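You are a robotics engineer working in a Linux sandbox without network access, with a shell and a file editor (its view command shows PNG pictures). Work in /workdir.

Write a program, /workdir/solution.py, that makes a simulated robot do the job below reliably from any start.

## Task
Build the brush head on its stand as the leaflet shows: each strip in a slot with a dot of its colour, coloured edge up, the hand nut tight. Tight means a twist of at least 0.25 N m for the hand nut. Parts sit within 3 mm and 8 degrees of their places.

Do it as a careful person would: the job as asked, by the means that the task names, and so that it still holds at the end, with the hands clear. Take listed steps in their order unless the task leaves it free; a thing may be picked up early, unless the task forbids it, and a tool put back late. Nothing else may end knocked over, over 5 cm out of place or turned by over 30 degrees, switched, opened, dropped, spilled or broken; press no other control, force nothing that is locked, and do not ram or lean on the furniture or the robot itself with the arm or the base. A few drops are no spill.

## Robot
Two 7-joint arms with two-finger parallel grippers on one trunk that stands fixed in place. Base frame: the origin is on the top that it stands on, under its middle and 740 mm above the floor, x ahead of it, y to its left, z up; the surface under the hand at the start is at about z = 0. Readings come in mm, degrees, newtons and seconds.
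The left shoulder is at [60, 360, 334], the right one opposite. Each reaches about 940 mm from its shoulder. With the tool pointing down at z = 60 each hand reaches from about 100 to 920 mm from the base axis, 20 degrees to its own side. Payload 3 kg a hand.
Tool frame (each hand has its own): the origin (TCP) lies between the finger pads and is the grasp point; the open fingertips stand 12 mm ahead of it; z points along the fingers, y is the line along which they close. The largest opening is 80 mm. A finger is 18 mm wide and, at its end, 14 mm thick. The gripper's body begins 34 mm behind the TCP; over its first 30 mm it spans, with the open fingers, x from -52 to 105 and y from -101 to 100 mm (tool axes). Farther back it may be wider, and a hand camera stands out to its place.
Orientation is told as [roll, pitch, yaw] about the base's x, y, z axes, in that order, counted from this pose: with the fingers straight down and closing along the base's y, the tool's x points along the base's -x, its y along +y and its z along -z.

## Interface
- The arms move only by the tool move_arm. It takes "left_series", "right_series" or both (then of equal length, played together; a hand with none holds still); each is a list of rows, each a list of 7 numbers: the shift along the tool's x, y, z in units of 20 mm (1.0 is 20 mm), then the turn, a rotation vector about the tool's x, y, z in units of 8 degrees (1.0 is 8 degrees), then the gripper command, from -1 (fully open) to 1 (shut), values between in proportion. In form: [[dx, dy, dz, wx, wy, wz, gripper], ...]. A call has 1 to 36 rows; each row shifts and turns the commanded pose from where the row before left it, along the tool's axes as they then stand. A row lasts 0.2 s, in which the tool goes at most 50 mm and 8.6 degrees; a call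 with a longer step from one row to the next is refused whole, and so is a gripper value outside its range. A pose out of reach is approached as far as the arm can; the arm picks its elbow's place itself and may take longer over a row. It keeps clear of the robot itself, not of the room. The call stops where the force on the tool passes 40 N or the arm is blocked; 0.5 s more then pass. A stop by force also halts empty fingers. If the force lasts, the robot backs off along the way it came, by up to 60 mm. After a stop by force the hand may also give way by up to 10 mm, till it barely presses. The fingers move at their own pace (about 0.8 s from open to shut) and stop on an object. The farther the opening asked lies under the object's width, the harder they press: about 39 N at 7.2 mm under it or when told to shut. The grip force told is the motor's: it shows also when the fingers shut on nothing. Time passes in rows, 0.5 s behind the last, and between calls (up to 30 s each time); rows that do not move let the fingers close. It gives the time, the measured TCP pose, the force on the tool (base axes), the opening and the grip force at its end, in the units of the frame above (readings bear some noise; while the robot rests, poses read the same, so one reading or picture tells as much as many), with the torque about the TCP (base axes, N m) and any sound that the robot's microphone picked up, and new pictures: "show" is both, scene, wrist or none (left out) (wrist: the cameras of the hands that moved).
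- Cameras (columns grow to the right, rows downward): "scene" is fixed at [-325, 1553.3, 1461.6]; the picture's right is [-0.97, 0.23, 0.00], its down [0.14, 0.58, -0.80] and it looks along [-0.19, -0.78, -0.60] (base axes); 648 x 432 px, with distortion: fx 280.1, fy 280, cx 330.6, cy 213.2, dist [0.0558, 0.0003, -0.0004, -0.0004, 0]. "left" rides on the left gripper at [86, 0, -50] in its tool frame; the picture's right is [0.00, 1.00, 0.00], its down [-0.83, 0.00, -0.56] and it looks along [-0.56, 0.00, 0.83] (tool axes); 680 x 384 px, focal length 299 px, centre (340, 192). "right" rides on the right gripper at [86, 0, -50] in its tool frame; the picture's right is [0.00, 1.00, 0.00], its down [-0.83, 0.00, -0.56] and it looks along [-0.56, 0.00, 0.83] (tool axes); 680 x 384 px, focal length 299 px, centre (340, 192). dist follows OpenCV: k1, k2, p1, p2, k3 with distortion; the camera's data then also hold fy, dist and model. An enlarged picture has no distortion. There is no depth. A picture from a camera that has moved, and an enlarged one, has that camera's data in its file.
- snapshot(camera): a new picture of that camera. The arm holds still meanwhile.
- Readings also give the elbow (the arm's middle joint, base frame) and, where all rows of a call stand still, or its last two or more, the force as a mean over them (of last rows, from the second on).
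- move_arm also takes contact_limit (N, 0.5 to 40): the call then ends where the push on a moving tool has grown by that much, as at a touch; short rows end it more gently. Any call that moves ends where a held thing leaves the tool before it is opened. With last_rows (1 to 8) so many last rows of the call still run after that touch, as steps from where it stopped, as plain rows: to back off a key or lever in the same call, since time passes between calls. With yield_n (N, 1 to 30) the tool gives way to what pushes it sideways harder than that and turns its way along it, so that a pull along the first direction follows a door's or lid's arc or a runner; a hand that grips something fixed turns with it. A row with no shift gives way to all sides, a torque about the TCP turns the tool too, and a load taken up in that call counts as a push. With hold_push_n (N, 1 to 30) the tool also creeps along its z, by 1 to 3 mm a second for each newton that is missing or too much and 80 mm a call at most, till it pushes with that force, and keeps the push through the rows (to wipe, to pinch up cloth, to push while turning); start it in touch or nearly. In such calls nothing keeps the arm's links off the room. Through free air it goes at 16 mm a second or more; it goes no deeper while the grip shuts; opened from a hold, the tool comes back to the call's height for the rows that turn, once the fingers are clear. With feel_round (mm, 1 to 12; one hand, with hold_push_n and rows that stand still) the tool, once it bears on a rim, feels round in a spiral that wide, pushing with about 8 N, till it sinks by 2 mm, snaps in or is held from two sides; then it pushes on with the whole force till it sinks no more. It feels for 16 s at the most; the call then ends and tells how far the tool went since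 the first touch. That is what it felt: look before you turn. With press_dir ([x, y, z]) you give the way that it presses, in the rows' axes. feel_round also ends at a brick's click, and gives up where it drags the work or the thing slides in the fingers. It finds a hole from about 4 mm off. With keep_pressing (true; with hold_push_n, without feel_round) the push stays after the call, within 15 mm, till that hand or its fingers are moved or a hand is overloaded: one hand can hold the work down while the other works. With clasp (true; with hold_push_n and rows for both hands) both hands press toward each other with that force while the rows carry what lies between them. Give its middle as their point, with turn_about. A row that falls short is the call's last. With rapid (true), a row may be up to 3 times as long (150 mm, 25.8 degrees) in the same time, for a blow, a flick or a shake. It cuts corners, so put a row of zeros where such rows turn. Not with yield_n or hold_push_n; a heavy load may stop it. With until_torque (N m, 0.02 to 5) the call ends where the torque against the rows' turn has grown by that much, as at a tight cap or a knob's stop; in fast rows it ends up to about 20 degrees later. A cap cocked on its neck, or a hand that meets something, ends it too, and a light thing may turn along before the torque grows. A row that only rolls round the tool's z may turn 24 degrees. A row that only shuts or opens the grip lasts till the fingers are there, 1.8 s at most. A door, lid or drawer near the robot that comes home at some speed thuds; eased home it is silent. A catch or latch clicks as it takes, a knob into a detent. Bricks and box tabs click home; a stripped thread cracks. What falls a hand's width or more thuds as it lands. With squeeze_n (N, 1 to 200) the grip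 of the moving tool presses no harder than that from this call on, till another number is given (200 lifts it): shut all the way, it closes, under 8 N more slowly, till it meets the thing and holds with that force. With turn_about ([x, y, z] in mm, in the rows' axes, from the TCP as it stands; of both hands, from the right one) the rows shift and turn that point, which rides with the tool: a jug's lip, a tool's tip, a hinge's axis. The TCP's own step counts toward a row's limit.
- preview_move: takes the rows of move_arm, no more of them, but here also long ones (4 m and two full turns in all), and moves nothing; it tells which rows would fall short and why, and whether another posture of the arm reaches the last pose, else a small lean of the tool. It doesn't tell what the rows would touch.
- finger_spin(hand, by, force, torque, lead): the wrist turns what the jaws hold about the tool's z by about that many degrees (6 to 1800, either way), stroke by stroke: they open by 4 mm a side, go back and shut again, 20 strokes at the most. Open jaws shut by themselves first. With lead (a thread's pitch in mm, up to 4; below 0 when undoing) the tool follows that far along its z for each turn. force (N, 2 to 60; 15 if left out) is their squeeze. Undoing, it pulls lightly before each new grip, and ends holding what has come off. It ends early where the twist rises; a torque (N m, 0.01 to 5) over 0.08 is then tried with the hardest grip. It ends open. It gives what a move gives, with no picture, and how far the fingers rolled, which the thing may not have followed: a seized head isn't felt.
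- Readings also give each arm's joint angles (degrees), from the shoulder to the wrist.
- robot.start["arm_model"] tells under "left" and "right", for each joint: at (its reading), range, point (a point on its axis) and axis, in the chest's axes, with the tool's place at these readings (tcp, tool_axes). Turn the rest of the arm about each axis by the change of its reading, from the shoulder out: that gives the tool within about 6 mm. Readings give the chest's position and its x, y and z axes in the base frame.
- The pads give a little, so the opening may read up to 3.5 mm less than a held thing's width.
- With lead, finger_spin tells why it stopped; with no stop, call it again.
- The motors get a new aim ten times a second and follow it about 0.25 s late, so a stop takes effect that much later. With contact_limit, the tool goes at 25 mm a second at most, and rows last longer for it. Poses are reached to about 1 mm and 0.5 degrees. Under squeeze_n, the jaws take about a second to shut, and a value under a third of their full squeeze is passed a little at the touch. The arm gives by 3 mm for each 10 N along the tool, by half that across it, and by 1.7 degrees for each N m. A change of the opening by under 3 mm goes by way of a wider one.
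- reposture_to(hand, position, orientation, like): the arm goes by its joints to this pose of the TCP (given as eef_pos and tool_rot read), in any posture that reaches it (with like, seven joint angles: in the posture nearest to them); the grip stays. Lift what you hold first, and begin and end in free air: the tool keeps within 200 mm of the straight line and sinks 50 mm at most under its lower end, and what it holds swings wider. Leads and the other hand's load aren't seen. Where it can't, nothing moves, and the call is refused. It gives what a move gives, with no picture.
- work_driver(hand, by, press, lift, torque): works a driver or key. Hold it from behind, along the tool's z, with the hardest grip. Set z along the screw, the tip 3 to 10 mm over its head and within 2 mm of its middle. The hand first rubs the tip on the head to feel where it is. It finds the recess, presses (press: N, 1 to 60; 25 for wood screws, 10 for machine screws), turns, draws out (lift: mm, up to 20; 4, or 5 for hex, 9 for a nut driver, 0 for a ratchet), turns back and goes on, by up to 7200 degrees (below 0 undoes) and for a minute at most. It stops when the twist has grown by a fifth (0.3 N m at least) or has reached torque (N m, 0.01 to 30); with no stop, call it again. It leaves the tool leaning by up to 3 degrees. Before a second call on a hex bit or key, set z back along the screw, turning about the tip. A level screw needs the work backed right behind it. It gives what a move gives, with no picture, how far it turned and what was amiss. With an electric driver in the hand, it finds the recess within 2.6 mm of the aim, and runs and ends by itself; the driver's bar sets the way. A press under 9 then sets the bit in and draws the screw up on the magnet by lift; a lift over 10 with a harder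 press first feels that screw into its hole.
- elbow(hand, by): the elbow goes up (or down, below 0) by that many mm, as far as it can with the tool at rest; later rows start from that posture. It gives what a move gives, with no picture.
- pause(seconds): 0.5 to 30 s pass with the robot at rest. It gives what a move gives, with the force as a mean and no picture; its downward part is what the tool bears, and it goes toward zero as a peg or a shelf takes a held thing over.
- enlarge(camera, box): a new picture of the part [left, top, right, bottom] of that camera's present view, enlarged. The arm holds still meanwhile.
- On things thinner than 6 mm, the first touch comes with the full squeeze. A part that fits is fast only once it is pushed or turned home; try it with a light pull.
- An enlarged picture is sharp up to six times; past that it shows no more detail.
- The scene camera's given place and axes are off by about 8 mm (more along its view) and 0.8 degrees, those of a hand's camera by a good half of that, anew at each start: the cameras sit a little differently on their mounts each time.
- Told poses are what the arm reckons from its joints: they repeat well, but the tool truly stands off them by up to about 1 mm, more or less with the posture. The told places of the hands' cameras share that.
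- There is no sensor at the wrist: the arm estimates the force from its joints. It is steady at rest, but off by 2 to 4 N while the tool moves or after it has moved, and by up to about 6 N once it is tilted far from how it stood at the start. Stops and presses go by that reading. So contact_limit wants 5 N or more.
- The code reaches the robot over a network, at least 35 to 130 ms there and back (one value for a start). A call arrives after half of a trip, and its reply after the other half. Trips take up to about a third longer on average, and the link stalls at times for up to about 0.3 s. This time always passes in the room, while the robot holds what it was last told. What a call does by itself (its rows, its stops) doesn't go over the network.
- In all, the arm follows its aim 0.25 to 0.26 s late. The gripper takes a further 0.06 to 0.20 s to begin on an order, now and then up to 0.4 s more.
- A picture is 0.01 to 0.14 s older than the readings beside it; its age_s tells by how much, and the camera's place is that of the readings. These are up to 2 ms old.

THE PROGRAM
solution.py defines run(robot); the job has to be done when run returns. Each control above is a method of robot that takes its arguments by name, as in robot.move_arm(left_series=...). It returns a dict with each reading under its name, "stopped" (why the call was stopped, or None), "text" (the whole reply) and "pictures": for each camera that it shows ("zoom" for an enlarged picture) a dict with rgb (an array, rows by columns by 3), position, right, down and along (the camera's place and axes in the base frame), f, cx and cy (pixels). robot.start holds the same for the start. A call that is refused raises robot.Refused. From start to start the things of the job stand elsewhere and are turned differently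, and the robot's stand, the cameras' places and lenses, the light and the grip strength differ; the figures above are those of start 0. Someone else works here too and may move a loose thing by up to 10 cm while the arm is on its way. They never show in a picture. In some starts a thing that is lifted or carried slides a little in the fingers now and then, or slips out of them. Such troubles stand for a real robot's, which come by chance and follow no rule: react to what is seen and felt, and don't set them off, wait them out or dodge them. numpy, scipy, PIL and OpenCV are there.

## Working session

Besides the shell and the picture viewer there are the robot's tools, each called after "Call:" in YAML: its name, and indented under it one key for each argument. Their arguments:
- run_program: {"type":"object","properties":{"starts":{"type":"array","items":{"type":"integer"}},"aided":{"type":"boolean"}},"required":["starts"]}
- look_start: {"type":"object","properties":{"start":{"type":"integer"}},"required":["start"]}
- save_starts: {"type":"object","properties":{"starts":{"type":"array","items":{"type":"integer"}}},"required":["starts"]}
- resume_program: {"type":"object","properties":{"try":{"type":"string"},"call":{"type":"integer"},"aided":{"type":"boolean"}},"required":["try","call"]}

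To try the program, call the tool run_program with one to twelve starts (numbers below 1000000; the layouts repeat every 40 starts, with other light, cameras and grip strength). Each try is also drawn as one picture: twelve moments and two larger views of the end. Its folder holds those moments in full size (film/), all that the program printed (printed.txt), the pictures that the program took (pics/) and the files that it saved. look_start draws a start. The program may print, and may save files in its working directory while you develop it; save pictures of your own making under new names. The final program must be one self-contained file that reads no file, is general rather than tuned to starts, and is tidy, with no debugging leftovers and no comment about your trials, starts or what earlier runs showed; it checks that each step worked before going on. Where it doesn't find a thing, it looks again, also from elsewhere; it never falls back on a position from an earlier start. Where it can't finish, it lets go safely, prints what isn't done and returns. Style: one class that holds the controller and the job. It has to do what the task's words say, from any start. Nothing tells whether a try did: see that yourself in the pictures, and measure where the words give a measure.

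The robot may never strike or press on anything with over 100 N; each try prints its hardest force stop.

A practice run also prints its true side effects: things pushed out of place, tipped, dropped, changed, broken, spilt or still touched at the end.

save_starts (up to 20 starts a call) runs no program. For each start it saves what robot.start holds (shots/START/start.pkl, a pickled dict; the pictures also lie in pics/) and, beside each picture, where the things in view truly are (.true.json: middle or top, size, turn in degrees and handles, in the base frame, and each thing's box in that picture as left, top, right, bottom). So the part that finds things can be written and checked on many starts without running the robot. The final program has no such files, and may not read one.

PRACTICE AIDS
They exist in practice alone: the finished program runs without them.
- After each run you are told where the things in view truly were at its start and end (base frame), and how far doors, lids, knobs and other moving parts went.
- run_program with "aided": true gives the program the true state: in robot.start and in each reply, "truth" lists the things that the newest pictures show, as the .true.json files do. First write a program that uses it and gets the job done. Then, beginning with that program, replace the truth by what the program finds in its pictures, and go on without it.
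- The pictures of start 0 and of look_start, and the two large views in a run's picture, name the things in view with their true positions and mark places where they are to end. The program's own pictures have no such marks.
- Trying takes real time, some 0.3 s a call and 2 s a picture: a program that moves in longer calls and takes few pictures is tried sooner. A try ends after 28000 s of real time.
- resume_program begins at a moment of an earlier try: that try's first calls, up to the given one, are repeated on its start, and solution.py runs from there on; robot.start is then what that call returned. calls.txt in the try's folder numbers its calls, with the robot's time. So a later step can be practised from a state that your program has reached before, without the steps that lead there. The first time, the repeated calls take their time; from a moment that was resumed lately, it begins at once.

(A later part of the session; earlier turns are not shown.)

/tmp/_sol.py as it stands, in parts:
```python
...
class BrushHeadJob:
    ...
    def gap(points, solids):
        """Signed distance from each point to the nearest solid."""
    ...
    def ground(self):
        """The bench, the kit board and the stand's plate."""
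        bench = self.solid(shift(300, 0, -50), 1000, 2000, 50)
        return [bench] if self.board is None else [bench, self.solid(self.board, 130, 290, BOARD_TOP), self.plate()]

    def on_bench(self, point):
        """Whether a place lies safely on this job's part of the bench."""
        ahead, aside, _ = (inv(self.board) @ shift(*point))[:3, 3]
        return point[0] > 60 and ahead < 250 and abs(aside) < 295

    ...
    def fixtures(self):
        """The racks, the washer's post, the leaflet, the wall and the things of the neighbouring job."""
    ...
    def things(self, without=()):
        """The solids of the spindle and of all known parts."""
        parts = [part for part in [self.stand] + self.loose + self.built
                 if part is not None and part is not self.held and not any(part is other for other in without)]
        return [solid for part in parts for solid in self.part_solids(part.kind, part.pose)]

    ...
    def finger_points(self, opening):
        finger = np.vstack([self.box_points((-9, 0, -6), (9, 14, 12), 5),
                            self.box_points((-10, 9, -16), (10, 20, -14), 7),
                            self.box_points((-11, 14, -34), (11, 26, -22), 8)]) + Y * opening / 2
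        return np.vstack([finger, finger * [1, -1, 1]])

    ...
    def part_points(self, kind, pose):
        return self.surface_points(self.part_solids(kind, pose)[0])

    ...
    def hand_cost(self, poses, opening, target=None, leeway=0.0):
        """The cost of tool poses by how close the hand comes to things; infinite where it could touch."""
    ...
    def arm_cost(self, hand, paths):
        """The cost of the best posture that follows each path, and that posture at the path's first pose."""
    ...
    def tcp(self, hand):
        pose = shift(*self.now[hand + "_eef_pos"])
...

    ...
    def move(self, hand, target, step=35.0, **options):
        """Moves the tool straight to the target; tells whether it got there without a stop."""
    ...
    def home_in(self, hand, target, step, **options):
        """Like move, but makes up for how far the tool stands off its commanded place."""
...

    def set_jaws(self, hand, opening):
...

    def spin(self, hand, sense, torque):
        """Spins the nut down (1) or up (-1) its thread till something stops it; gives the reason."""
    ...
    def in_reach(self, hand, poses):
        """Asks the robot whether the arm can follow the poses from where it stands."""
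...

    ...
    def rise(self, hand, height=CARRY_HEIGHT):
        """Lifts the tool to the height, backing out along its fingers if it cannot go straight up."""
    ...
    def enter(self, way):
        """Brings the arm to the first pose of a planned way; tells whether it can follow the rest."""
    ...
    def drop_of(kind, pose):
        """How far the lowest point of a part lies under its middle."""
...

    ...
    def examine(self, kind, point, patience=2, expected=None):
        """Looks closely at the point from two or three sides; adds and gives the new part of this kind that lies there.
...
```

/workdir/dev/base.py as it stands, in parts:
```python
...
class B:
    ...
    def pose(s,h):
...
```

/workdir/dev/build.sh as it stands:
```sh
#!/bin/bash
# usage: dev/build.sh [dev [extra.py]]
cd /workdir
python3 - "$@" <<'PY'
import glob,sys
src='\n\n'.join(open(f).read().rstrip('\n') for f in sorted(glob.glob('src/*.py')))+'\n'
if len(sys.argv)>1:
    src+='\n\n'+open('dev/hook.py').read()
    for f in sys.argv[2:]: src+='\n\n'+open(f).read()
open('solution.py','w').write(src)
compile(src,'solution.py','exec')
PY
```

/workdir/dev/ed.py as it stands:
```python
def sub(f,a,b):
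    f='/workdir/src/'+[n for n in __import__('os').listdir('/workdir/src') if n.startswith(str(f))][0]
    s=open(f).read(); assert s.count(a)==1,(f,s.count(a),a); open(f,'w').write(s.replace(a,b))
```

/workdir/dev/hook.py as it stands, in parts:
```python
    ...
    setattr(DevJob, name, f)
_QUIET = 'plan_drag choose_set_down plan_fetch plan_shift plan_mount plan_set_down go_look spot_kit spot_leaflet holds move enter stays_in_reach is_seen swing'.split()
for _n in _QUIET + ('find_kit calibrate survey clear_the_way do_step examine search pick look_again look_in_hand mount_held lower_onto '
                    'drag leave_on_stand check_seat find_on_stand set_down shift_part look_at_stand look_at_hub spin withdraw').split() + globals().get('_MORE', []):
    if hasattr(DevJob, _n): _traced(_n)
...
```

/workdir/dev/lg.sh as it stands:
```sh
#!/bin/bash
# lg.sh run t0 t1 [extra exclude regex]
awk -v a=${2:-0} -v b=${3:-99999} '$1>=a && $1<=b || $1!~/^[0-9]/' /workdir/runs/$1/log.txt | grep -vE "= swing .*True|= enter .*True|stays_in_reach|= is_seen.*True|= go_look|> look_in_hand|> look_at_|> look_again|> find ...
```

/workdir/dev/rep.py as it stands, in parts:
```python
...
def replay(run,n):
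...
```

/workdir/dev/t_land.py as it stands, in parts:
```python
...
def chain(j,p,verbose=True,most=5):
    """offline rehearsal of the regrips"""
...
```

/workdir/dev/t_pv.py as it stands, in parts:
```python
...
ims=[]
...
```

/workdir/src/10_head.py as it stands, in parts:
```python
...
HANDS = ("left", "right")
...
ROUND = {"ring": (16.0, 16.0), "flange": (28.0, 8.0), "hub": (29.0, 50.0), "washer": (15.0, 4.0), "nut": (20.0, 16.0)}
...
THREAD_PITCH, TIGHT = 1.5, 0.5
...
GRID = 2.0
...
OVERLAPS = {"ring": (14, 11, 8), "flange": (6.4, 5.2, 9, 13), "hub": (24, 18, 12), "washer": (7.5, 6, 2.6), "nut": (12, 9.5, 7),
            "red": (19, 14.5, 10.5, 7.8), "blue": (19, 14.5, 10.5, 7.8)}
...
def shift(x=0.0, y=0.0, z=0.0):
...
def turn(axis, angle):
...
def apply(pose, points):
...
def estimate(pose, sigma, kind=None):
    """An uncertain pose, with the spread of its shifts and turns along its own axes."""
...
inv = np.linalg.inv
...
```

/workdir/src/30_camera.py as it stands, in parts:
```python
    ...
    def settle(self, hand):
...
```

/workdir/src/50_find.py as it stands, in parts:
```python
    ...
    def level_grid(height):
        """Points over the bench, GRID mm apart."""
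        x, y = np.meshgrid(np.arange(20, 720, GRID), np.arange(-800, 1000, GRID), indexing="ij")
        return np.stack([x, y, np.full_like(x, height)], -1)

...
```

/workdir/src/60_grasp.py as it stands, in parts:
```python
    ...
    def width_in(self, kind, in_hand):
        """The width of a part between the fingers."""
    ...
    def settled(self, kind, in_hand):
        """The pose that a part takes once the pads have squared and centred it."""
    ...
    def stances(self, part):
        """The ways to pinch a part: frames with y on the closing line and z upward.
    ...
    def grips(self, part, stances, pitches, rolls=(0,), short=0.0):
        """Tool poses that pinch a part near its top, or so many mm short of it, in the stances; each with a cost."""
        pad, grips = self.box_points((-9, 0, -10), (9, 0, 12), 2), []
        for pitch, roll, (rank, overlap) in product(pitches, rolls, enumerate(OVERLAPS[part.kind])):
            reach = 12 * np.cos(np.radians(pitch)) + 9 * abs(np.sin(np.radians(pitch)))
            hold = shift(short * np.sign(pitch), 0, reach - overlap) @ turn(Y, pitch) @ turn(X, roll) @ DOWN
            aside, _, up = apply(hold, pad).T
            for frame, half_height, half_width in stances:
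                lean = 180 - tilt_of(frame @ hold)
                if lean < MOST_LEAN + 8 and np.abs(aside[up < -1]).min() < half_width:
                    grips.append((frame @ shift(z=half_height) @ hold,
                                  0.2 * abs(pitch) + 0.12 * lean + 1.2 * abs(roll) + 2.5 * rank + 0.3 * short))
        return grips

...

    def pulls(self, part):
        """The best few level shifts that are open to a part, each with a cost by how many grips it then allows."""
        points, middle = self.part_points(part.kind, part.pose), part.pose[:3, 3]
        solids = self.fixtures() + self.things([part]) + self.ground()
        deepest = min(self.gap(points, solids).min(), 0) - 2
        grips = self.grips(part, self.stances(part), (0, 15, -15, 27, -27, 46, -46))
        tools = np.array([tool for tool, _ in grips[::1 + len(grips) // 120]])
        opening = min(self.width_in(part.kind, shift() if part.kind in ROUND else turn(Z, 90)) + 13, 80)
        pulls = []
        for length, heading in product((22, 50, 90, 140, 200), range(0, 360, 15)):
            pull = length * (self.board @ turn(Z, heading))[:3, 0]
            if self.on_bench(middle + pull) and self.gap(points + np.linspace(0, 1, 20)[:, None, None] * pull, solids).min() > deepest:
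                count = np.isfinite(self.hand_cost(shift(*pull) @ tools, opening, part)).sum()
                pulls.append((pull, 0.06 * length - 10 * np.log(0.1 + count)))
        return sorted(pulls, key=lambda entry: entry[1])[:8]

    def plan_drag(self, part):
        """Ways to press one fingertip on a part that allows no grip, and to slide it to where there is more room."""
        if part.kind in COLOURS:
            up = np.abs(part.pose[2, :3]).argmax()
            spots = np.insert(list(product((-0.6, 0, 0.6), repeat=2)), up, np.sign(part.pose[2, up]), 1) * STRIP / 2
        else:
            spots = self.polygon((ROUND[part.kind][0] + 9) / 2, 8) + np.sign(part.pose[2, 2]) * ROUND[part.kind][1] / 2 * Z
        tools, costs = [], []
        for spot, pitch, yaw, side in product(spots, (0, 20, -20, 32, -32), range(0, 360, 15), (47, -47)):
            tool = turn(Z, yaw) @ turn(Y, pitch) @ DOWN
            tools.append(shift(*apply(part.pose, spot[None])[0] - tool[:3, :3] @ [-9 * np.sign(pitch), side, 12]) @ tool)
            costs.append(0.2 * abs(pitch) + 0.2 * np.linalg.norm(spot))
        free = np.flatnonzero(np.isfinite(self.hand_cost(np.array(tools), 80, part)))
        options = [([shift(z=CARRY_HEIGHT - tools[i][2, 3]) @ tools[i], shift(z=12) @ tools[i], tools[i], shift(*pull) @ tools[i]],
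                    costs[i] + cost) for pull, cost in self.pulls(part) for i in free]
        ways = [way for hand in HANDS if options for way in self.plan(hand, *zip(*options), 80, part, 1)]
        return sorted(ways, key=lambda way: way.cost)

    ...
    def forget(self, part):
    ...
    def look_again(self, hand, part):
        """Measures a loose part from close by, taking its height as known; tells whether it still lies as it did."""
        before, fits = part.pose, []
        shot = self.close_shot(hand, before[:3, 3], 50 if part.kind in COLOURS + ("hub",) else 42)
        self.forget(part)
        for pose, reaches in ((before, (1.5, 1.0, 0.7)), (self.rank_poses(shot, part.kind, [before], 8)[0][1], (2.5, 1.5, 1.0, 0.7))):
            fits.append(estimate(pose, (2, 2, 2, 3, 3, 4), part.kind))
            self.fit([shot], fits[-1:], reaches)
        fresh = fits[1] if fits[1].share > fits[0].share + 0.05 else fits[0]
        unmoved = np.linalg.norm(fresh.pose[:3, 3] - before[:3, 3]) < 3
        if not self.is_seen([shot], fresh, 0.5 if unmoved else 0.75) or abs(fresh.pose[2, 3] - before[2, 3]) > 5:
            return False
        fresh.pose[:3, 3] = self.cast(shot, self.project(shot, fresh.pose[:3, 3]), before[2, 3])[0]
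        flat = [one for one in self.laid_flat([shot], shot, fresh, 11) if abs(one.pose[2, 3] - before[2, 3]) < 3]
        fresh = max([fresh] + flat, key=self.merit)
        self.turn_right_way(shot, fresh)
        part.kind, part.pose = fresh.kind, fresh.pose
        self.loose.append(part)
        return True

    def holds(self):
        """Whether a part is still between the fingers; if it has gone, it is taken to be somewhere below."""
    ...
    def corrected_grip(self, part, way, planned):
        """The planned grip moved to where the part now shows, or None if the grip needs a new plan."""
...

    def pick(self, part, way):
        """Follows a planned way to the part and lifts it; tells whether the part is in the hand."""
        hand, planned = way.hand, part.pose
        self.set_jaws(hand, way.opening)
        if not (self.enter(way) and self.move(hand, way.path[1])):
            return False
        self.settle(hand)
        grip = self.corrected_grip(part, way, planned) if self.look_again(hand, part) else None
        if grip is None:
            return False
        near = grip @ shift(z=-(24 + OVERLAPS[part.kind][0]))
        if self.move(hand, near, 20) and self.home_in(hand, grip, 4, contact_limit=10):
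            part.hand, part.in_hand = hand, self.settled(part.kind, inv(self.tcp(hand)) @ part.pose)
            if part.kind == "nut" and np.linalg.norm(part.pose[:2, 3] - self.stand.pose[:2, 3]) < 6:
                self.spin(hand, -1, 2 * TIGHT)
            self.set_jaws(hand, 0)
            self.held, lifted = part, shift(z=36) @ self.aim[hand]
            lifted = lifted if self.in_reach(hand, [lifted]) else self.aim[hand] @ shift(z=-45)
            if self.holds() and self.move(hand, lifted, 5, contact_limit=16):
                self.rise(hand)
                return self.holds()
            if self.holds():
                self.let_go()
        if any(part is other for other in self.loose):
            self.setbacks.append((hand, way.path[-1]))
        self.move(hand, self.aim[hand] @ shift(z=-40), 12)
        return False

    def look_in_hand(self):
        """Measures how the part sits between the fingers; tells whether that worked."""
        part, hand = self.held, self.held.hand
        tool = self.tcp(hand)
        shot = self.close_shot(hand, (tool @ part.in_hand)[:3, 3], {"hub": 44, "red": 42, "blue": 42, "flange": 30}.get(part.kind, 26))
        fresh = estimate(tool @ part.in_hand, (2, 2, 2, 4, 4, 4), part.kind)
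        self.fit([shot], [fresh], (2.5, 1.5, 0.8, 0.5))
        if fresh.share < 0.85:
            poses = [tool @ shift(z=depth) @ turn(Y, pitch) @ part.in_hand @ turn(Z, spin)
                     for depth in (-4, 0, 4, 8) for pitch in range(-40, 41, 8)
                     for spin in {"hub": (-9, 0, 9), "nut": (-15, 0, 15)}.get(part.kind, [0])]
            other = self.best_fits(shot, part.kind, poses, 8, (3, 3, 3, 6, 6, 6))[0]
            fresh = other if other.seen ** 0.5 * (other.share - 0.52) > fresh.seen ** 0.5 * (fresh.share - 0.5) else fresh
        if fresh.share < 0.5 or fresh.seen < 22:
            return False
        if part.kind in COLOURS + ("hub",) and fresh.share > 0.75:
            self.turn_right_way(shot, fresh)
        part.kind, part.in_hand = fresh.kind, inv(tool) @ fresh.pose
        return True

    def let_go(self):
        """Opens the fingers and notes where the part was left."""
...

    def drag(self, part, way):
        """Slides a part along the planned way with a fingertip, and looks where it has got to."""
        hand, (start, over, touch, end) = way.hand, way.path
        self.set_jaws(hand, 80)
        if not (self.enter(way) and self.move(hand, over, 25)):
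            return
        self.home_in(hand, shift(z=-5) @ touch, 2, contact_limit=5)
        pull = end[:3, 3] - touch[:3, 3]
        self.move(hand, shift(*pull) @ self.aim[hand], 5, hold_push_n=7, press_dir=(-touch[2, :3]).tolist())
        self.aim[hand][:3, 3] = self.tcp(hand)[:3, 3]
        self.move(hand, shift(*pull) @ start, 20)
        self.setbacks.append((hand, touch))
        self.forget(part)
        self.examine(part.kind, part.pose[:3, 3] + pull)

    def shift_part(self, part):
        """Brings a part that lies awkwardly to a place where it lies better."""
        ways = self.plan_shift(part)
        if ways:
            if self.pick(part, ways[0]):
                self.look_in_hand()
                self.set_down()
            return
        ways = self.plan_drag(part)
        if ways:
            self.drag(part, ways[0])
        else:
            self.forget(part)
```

```bash
cd /workdir/dev; grep -n "laid_flat\|lay_flat\|fit_jointly" ../src/*.py | cut -c1-150; (OMP_NUM_THREADS=1 python3 t_pairs.py r 0 > /tmp/p0.txt 2>&1 &  OMP_NUM_THREADS=1 python3 t_pairs.py r 1 > /tmp/p1.txt 2>&1; wait); cat /tmp/p0.txt /tmp/p1.txt; OMP_NUM_THREADS=1 python3 t_pv.py 118 138 155 163
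```

```text
../src/50_find.py:259:    def fit_jointly(self, shots, part):
../src/50_find.py:277:        self.fit_jointly(shots, part)
../src/50_find.py:318:    def laid_flat(self, shots, shot, part, most_tilt):
../src/50_find.py:331:        self.fit_jointly(shots, flat)
../src/50_find.py:375:            part = max((fitted for entry in guesses for fitted in [self.cross_check(shots, *entry), *self.laid_flat(shots, *entr
../src/60_grasp.py:285:        flat = [one for one in self.laid_flat([shot], shot, fresh, 11) if abs(one.pose[2, 3] - before[2, 3]) < 3]
74 74
73 73
118 022_start15 red [380. 338.  41.] 90 | red [-1.1  0.6  1.5] t91 s0.92/36 True | red [ 2.8  6.6 -8.9] t80 s0.88/42 | red [-0.1  0.7  0.1] t90 s0.73/101F like 0.88 | nearest red [-0.1  0.7  0.1] t90 s0.73/101F
138 022_start18 blue [ 365. -115.   37.] 7 | blue [37.1 -8.3 12.4] t39 s0.61/74 True | blue [ 67.8   4.4 -14. ] t86 s0.90/13 | blue [-5.8 -0.8  2.2] t25 s0.60/202 like 0.47 | nearest blue [ 0.1  3.1 -0.2] t3 s0.37/130F
155 022_start23 blue [318. 289.  41.] 90 | blue [-4.6 -6.6 -9.6] t94 s0.82/82 True | blue [-1.5 -8.7  5.8] t29 s0.76/78 | blue [-2.3 -2.6 -0.8] t94 s0.68/116 like 0.52 | nearest blue [-1.3 -2.   0. ] t90 s0.56/119F
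163 022_start23 blue [380. 639.  37.] 0 | blue [-2.6 -1.1 -0.2] t2 s1.00/54 True | blue [-2.7  0.9 -0.5] t0 s1.00/84 | blue [-2.3  0.2 -0.4] t0 s1.00/138F like 1.00 | nearest blue [-1.6 -0.9  0.8] t1 s0.85/144
```

```bash
cd /workdir/dev; cat t_r11.py; cat t_land.py; cat x_drop.py; cat ins.py
```

```text
from t_land import *
j,s=replay('022_start11',24)
p=estimate(shift(158.2,421.5,8),np.ones(6),'ring'); j.loose.append(p)
print([(np.round(a),round(c,1)) for a,c in j.pulls(p)])
spots = j.polygon((ROUND[p.kind][0] + 9) / 2, 8) + np.sign(p.pose[2, 2]) * ROUND[p.kind][1] / 2 * Z
for pitch in (0,12,-12,20,-20,26,-26,32,-32,40,48):
    tools=[]
    for spot,yaw,side in product(spots,range(0,360,15),(47,-47)):
        tool = turn(Z, yaw) @ turn(Y, pitch) @ DOWN
        tools.append(shift(*apply(p.pose, spot[None])[0] - tool[:3, :3] @ [-9 * np.sign(pitch), side, 12]) @ tool)
    T=np.array(tools); ok=np.isfinite(j.hand_cost(T,80,p)); out=[]
    for hand in HANDS:
        if ok.any():
            P=T[ok]; c,_=j.arm_cost(hand,P[:,None]); up=np.array([shift(z=CARRY_HEIGHT-t[2,3])@t for t in P]); c2,_=j.arm_cost(hand,np.stack([up,P],1))
            r=np.zeros(len(P),bool); lg=np.full(len(P),-99.)
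            for sw in (0,30,-30,60,-60):
                q,re=j.inverse(hand,P,j.first_postures(hand,P,sw),30); r|=re; lg=np.maximum(lg,np.where(re,j.link_gap(hand,q),-99))
            out.append((hand,int(r.sum()),round(lg.max(),1),int(np.isfinite(c).sum()),int(np.isfinite(c2).sum())))
    print(pitch,ok.sum(),out)
from rep import *
def w(ways): return '%s c%.0f lean%.0f yaw%.0f'%(ways[0].hand[0],ways[0].cost,180-tilt_of(ways[0].path[-1]),yaw_of(ways[0].path[-1]@DOWN)) if ways else 'NONE'
def chain(j,p,verbose=True,most=5):
    """offline rehearsal of the regrips"""
    out=[]; j.loose.append(p); j.setbacks=[]; j.held=None; res='LOOP'
    for k in range(most):
        t=time.time(); a=j.plan_fetch(p)
        if a: out.append('FETCH '+w(a)); res='ok%d'%k; break
        b=j.plan_shift(p); t1=time.time()-t
        if not b:
            d=j.plan_drag(p) if hasattr(j,'plan_drag') else []
            if d: pull=d[0].path[3][:3,3]-d[0].path[2][:3,3]; p.pose=shift(*pull)@p.pose; out.append("drag %s %s (%.0fs)"%(w(d),np.round(pull),time.time()-t)); continue
            out.append('NOSHIFT %.0fs'%t1); res='STUCK'; break
        p.hand=b[0].hand; p.in_hand=j.settled(p.kind,b[0].in_hand); j.held=p; t=time.time()
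        s=j.choose_set_down(p); j.held=None; j.setbacks.append((s.hand,s.path[-1]))
        p.pose=s.rest; out.append('%s (%.0fs) -> %s up%s lean%.0f (%.0fs)'%(w(b),t1,np.round(s.rest[:3,3]).astype(int),np.round(s.rest[2,:3]).astype(int),180-tilt_of(s.path[-1]),time.time()-t))
    j.loose=[o for o in j.loose if o is not p]
    return res,out
if __name__=='__main__':
    j,s=replay('020_start23',142); j.loose=[p for p in j.loose if p.kind!='blue']
    for yaw in (-30,60,150):
      for roll in (90,-90):
        p=estimate(shift(340,150,16.7)@turn(Z,yaw)@turn(X,roll),np.ones(6),'blue'); print(yaw,roll,*chain(j,p),flush=True)
_plain_go = DevJob.go_to_stand
def _go(s):
    if not hasattr(s, 'rng'):
        s.rng = np.random.default_rng(int(abs(s.robot.start['left_eef_pos'][0]) * 10) + _SEED)
        s.todo = set(s.rng.choice(range(3, 11), _NSTRIP, replace=False)) | set(s.rng.choice([0, 1, 2, 11, 12, 13, 14], _NROUND, replace=False))
    part = s.held
    if len(s.built) in s.todo and part is not None and s.holds():
        s.todo.discard(len(s.built)); hand = part.hand; here = s.aim[hand]
        way = (s.stand.pose[:3, 3] - here[:3, 3]) * [1, 1, 0]
        share = 0.0 if s.rng.random() < 0.45 else s.rng.uniform(0.1, 0.85)
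        a = shift(*way * max(share - 0.1, 0) + 15 * Z * (share > 0)) @ here; b = shift(*way * 0.2 * (share > 0)) @ a
        if s.in_reach(hand, [a, b]):
            s.move(hand, a); s.jaw[hand] = s.now[hand + '_opening'] + 6
            s.say('INJECT', part.kind, b[:3, 3]); s.move(hand, b, 8); s.settle(hand); s.set_jaws(hand, 0)
            s.say('INJECTED', s.holds())
    return _plain_go(s)
DevJob.go_to_stand = _go
_SEED, _NSTRIP, _NROUND = 0, 3, 2
import re,sys,glob
for f in sorted(sum([glob.glob('/workdir/runs/%s*/log.txt'%a) for a in sys.argv[1:]],[])):
    out=[];kind=None;cur='0,0';hand='?'
    for l in open(f):
        m=re.search(r'> do_step (\w+)',l)
        if m: kind=m.group(1); out.append('|'+kind[:2])
        m=re.search(r'= move (\w)',l)
        if m: hand=m.group(1)
        m=None
        if m: cur=','.join('%g'%float(x) for x in m.group(1).split())
        m=re.search(r'< lower_onto -> (\w)',l)
        if m: out.append(hand+('+' if m.group(1)=='T' else '-')+('' if cur=='0,0' else '('+cur+')'))
        if 'left the tool' in l: out.append('DROP')
        if 'INJECT ' in l: out.append('INJ')
        if '> drag' in l: out.append('drag')
        if '> shift_part' in l: out.append('sh')
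        if '> search' in l: out.append('srch')
        if '< pick -> False' in l: out.append('p!')
        if '< check_seat -> False' in l: out.append('seat!')
    print(f.split('/')[-2][4:],' '.join(out))
```

View /workdir/pics/m1.png

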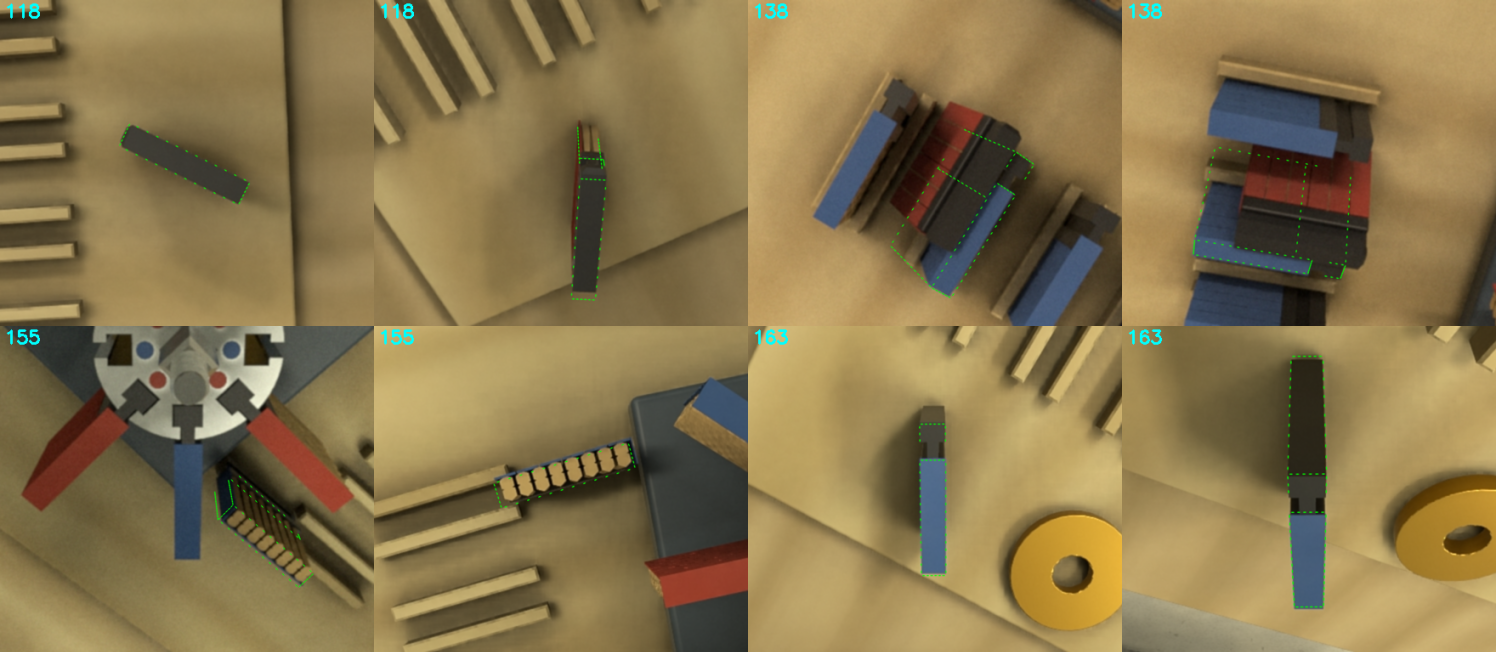

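```bash
cd /workdir/dev; cat > /tmp/e3.py <<'EOF'
from ed import sub
s=open('/workdir/src/60_grasp.py').read()
def rep(s,a,b,new):
    i=s.index(a); k=s.index(b,i); return s[:i]+new+s[k:]
s=rep(s,'    def pulls(','    def plan_drag(','''    def pulls(self, part):
        """The best few level shifts that are open to a part, each with a cost by how many grips it then allows."""
        points, middle = self.part_points(part.kind, part.pose), part.pose[:3, 3]
        solids = self.fixtures() + self.things([part]) + self.ground()
        deepest = min(self.gap(points, solids).min(), 0) - 2
        grips = self.grips(part, self.stances(part), (0, 15, -15, 27, -27, 46, -46))
        tools = np.array([tool for tool, _ in grips[::1 + len(grips) // 100]])
        opening = min(self.width_in(part.kind, shift() if part.kind in ROUND else turn(Z, 90)) + 13, 80)
        pulls = []
        for length, heading in product((22, 50, 90, 140), range(0, 360, 15)):
            pull = length * (self.board @ turn(Z, heading))[:3, 0]
            if self.on_bench(middle + pull) and self.gap(points + np.linspace(0, 1, 20)[:, None, None] * pull, solids).min() > deepest:
                free = (shift(*pull) @ tools)[np.isfinite(self.hand_cost(shift(*pull) @ tools, opening, part)), None]
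                count = sum(np.isfinite(self.arm_cost(hand, free)[0]).sum() for hand in HANDS) if len(free) else 0
                pulls.append((pull, 0.08 * length - 10 * np.log(0.1 + count)))
        return sorted(pulls, key=lambda entry: entry[1])[:12]

''')
s=rep(s,'    def pick(','    def look_in_hand(','''    def close_in(self, hand, part, grip):
        """Brings the open fingers round a part, down to its floor if it is thin; tells whether nothing was in their way."""
        if not (self.move(hand, grip @ shift(z=-(24 + OVERLAPS[part.kind][0])), 20) and self.home_in(hand, grip, 4, contact_limit=10)):
            return False
        top = part.pose[2, 3] + self.drop_of(part.kind, part.pose)
        if top - apply(grip, self.finger_points(0))[:, 2].min() < 3.5:
            self.home_in(hand, shift(z=-2) @ grip, 0.7, contact_limit=5)
        return True

    def lift(self, hand, part):
        """Shuts the fingers on a part and raises it; tells whether it came free."""
        part.hand, part.in_hand = hand, self.settled(part.kind, inv(self.tcp(hand)) @ part.pose)
        if part.kind == "nut" and np.linalg.norm(part.pose[:2, 3] - self.stand.pose[:2, 3]) < 6:
            self.spin(hand, -1, 2 * TIGHT)
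        self.set_jaws(hand, 0)
        self.held, lifted = part, shift(z=36) @ self.aim[hand]
        lifted = lifted if self.in_reach(hand, [lifted]) else self.aim[hand] @ shift(z=-45)
        if self.holds() and (self.move(hand, lifted, 5, contact_limit=16) or "left the tool" in (self.now["stopped"] or "")):
            self.rise(hand)
            return True
        if self.holds():
            self.let_go()
        return False

    def pick(self, part, way):
        """Follows a planned way to the part and lifts it; tells whether the part is in the hand."""
        hand, planned = way.hand, part.pose
        self.set_jaws(hand, way.opening)
        if not self.enter(way):
            return False
        if self.move(hand, way.path[1]) and self.look_again(hand, part):
            grip = self.corrected_grip(part, way, planned)
            if grip is None:
                self.setbacks += [(hand, way.path[-1])] * (part.pose[:3, 2] @ planned[:3, 2] > 0.992)
                return False
            if self.close_in(hand, part, grip) and self.lift(hand, part):
                return self.holds()
        self.setbacks.append((hand, way.path[-1]))
        self.forget(part)
        self.move(hand, self.aim[hand] @ shift(z=-40), 12)
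        return False

''')
s=rep(s,'    def drag(','    def shift_part(','''    def drag(self, part, way):
        """Slides a part along the planned way with a light press of a fingertip, and looks where it has got to."""
        hand, (start, over, touch, end) = way.hand, way.path
        self.set_jaws(hand, 80)
        if not self.enter(way):
            return
        if (self.move(hand, over, 25) and not self.home_in(hand, shift(z=-4) @ touch, 2, contact_limit=5)
                and self.tcp(hand)[2, 3] < touch[2, 3] + 3 and self.home_in(hand, shift(z=-2.2) @ self.tcp(hand), 2)):
            self.move(hand, end @ inv(touch) @ self.aim[hand], 5, contact_limit=12)
        pull = (self.tcp(hand) - touch)[:3, 3] * [1, 1, 0]
        self.move(hand, shift(*pull) @ start, 20)
        self.setbacks.append((hand, touch))
        self.forget(part)
        self.last_seen = self.last_seen + pull
        self.examine(part.kind, self.last_seen, 3, estimate(shift(*pull) @ part.pose, np.ones(6), part.kind))

''')
open('/workdir/src/60_grasp.py','w').write(s)
sub(60,'''(0, 20, -20, 32, -32), range(0, 360, 15), (47, -47)):''','''(0, 20, -20, 32, -32, 40, 48), range(0, 360, 15), (47, -47)):''')
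sub(60,'''@ tools[i], shift(z=12) @ tools[i], tools[i]''','''@ tools[i], shift(z=25) @ tools[i], tools[i]''')
sub(60,'''        before, fits = part.pose, []
        shot =''','''        before, fits = part.pose, []
        self.settle(hand)
        shot =''')
sub(60,'''0.2 * abs(pitch) + 0.12 * lean + 1.2''','''(0.2 if overlap > 3 else 1.5) * abs(pitch) + 0.12 * lean + 1.2''')
sub(50,'np.arange(20, 720, GRID)','np.arange(-100, 720, GRID)')
EOF
PYTHONPATH=. python3 /tmp/e3.py
cat > t_r11b.py <<'EOF'
from t_land import *
j,s=replay('022_start11',24)
p=estimate(shift(158.2,421.5,8),np.ones(6),'ring')
t=time.time(); print(*chain(j,p),time.time()-t)
EOF
OMP_NUM_THREADS=1 python3 t_r11b.py; ./lg.sh 022_start11 0 400 | head -40
```

```text
ok2 ['drag l c4 lean48 yaw15 [35. 35.  0.] (15s)', 'l c30 lean38 yaw15 (5s) -> [252 -45  20] up[0 0 1] lean38 (1s)', 'FETCH r c4 lean0 yaw-120'] 20.696221351623535
 0.0 0 > survey
 0.0 0 > find_kit
 7.0 8 = spot_kit <shot 1> -> (0.6708469,[368 194 12.])
 13.1 12 = spot_kit <shot 2> -> (0.8344941,[366 194 12.])
 13.1 12 = spot_leaflet (<shot 1>,<shot 2>) -> [509.9 228.9 0 ]
 13.1 12 < find_kit -> (<shot 1>,<shot 2>)
 13.1 12 > calibrate (<shot 1>,<shot 2>)
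 64.4 49 < calibrate -> True
 64.4 49 = spot_leaflet [14: <shot 1>] -> [508.9 235 0 ]
 64.4 49 = plan_mount left ring [0 0 0.] -> (<way left c6 [365.2 194.5 127.3] lean0 yaw-120>,<way left c6 [365.2 194.5 127.3] lean0 yaw60>)
 64.4 49 = plan_mount right ring [0 0 0.] -> (<way right c4 [365.2 194.5 127.3] lean0 yaw-120>,<way right c4 [365.2 194.5 127.3] lean0 yaw60>)
 64.4 50 < examine -> <washer [249.7 239.9 22 ] t0 y-61 s1.00/64>
 74.7 54 < examine -> <hub [368.5 472.4 37.2] t0 y34 s1.00/216>
 80.0 57 < examine -> <flange [224.1 175 16 ] t0 y-1 s1.00/64>
 83.9 60 < examine -> <flange [263.2 426.5 16 ] t0 y-3 s1.00/64>
 89.0 63 < examine -> <nut [371 -36.2 20.1] t0 y13 s0.92/64>
 92.8 66 < examine -> <ring [188.4 -12.5 8.1] t0 y-65 s0.98/64>
 97.6 69 < examine -> <ring [158.2 421.5 8.1] t0 y179 s0.98/75>
 97.6 69 < survey -> None
 97.6 69 > clear_the_way
 97.6 69 = plan_mount right flange [0 0 9.6] -> (<way right c0 [365.3 194.5 174.4] lean0 yaw-135>,<way right c0 [365.3 194.5 174.4] lean0 yaw75>)
 97.6 69 = plan_fetch <flange [224.1 175 16 ] t0 y-1 s1.00/64> -> (<way right c0 [224.1 175 25.6] lean0 yaw14>,<way right c1 [224.1 175 25.6] lean0 yaw29>)
 97.6 69 = plan_mount left ring [-0 0 6.] -> (<way left c5 [365.3 194.5 174.8] lean0 yaw-135>,<way left c5 [365.3 194.5 174.8] lean0 yaw-105>)
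 97.6 69 = plan_mount right ring [0 0 6.] -> (<way right c3 [365.3 194.5 174.8] lean0 yaw-135>,<way right c3 [365.3 194.5 174.8] lean0 yaw75>)
 97.6 69 = plan_fetch <ring [188.4 -12.5 8.1] t0 y-65 s0.98/64> -> [4: <way right c3 [188.4 -12.5 14.1] lean0 yaw-170>]
 97.6 69 = plan_mount right washer [0 0 6.5] -> (<way right c4 [365.3 194.5 174.4] lean0 yaw-120>,<way right c4 [365.3 194.5 174.4] lean0 yaw60>)
 97.6 69 = plan_fetch <washer [249.7 239.9 22 ] t0 y-61 s1.00/64> -> (<way right c9 [249.7 239.9 28.5] lean0 yaw-1>,<way right c9 [249.7 239.9 30 ] lean0 yaw-1>)
 97.6 69 = plan_mount left nut [0 0 13.] -> (<way left c2 [365.3 194.5 184.8] lean0 yaw-135>,<way left c2 [365.3 194.5 184.8] lean0 yaw-105>)
 97.6 69 = plan_mount right nut [0 0 13.] -> (<way right c0 [365.3 194.5 184.8] lean0 yaw-135>,<way right c0 [365.3 194.5 184.8] lean0 yaw75>)
 97.6 69 = plan_fetch <nut [371 -36.2 20.1] t0 y13 s0.92/64> -> [4: <way right c6 [371 -36.2 33.1] lean0 yaw-122>]
 97.6 69 < clear_the_way -> None
 97.6 69 > do_step ring
 97.6 69 = plan_mount left ring [-0 0 6.] -> (<way left c5 [365.3 194.5 174.8] lean0 yaw-135>,<way left c5 [365.3 194.5 174.8] lean0 yaw-105>)
 97.6 69 = plan_mount right ring [0 0 6.] -> (<way right c3 [365.3 194.5 174.8] lean0 yaw-135>,<way right c3 [365.3 194.5 174.8] lean0 yaw75>)
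 97.6 69 = plan_fetch <ring [188.4 -12.5 8.1] t0 y-65 s0.98/64> -> [4: <way right c3 [188.4 -12.5 14.1] lean0 yaw-170>]
 97.6 69 = plan_fetch <ring [158.2 421.5 8.1] t0 y179 s0.98/75> -> ()
 97.6 69 = plan_fetch <ring [158.2 421.5 8.1] t0 y179 s0.98/75> -> ()
 97.6 69 > shift_part <ring [158.2 421.5 8.1] t0 y179 s0.98/75>
 97.6 69 = plan_shift <ring [158.2 421.5 8.1] t0 y179 s0.98/75> -> ()
 97.6 69 = plan_drag <ring [158.2 421.5 8.1] t0 y179 s0.98/75> -> ()
```

```bash
cd /workdir/dev; cat > /tmp/e4.py <<'EOF'
from ed import sub
sub(60,'''                self.setbacks += [(hand, way.path[-1])] * (part.pose[:3, 2] @ planned[:3, 2] > 0.992)
''','''                self.setbacks.append((hand, way.path[-1]))
''')
EOF
PYTHONPATH=. python3 /tmp/e4.py; sed -i "s/'drag leave_on_stand/'close_in lift drag leave_on_stand/; s/go_look spot_kit/go_look go_see spot_kit/" hook.py; ./build.sh dev; cd ..; python3 -m pyflakes solution.py 2>/dev/null | head; cp -r src /tmp/src_023
```

```text
(no output)
```

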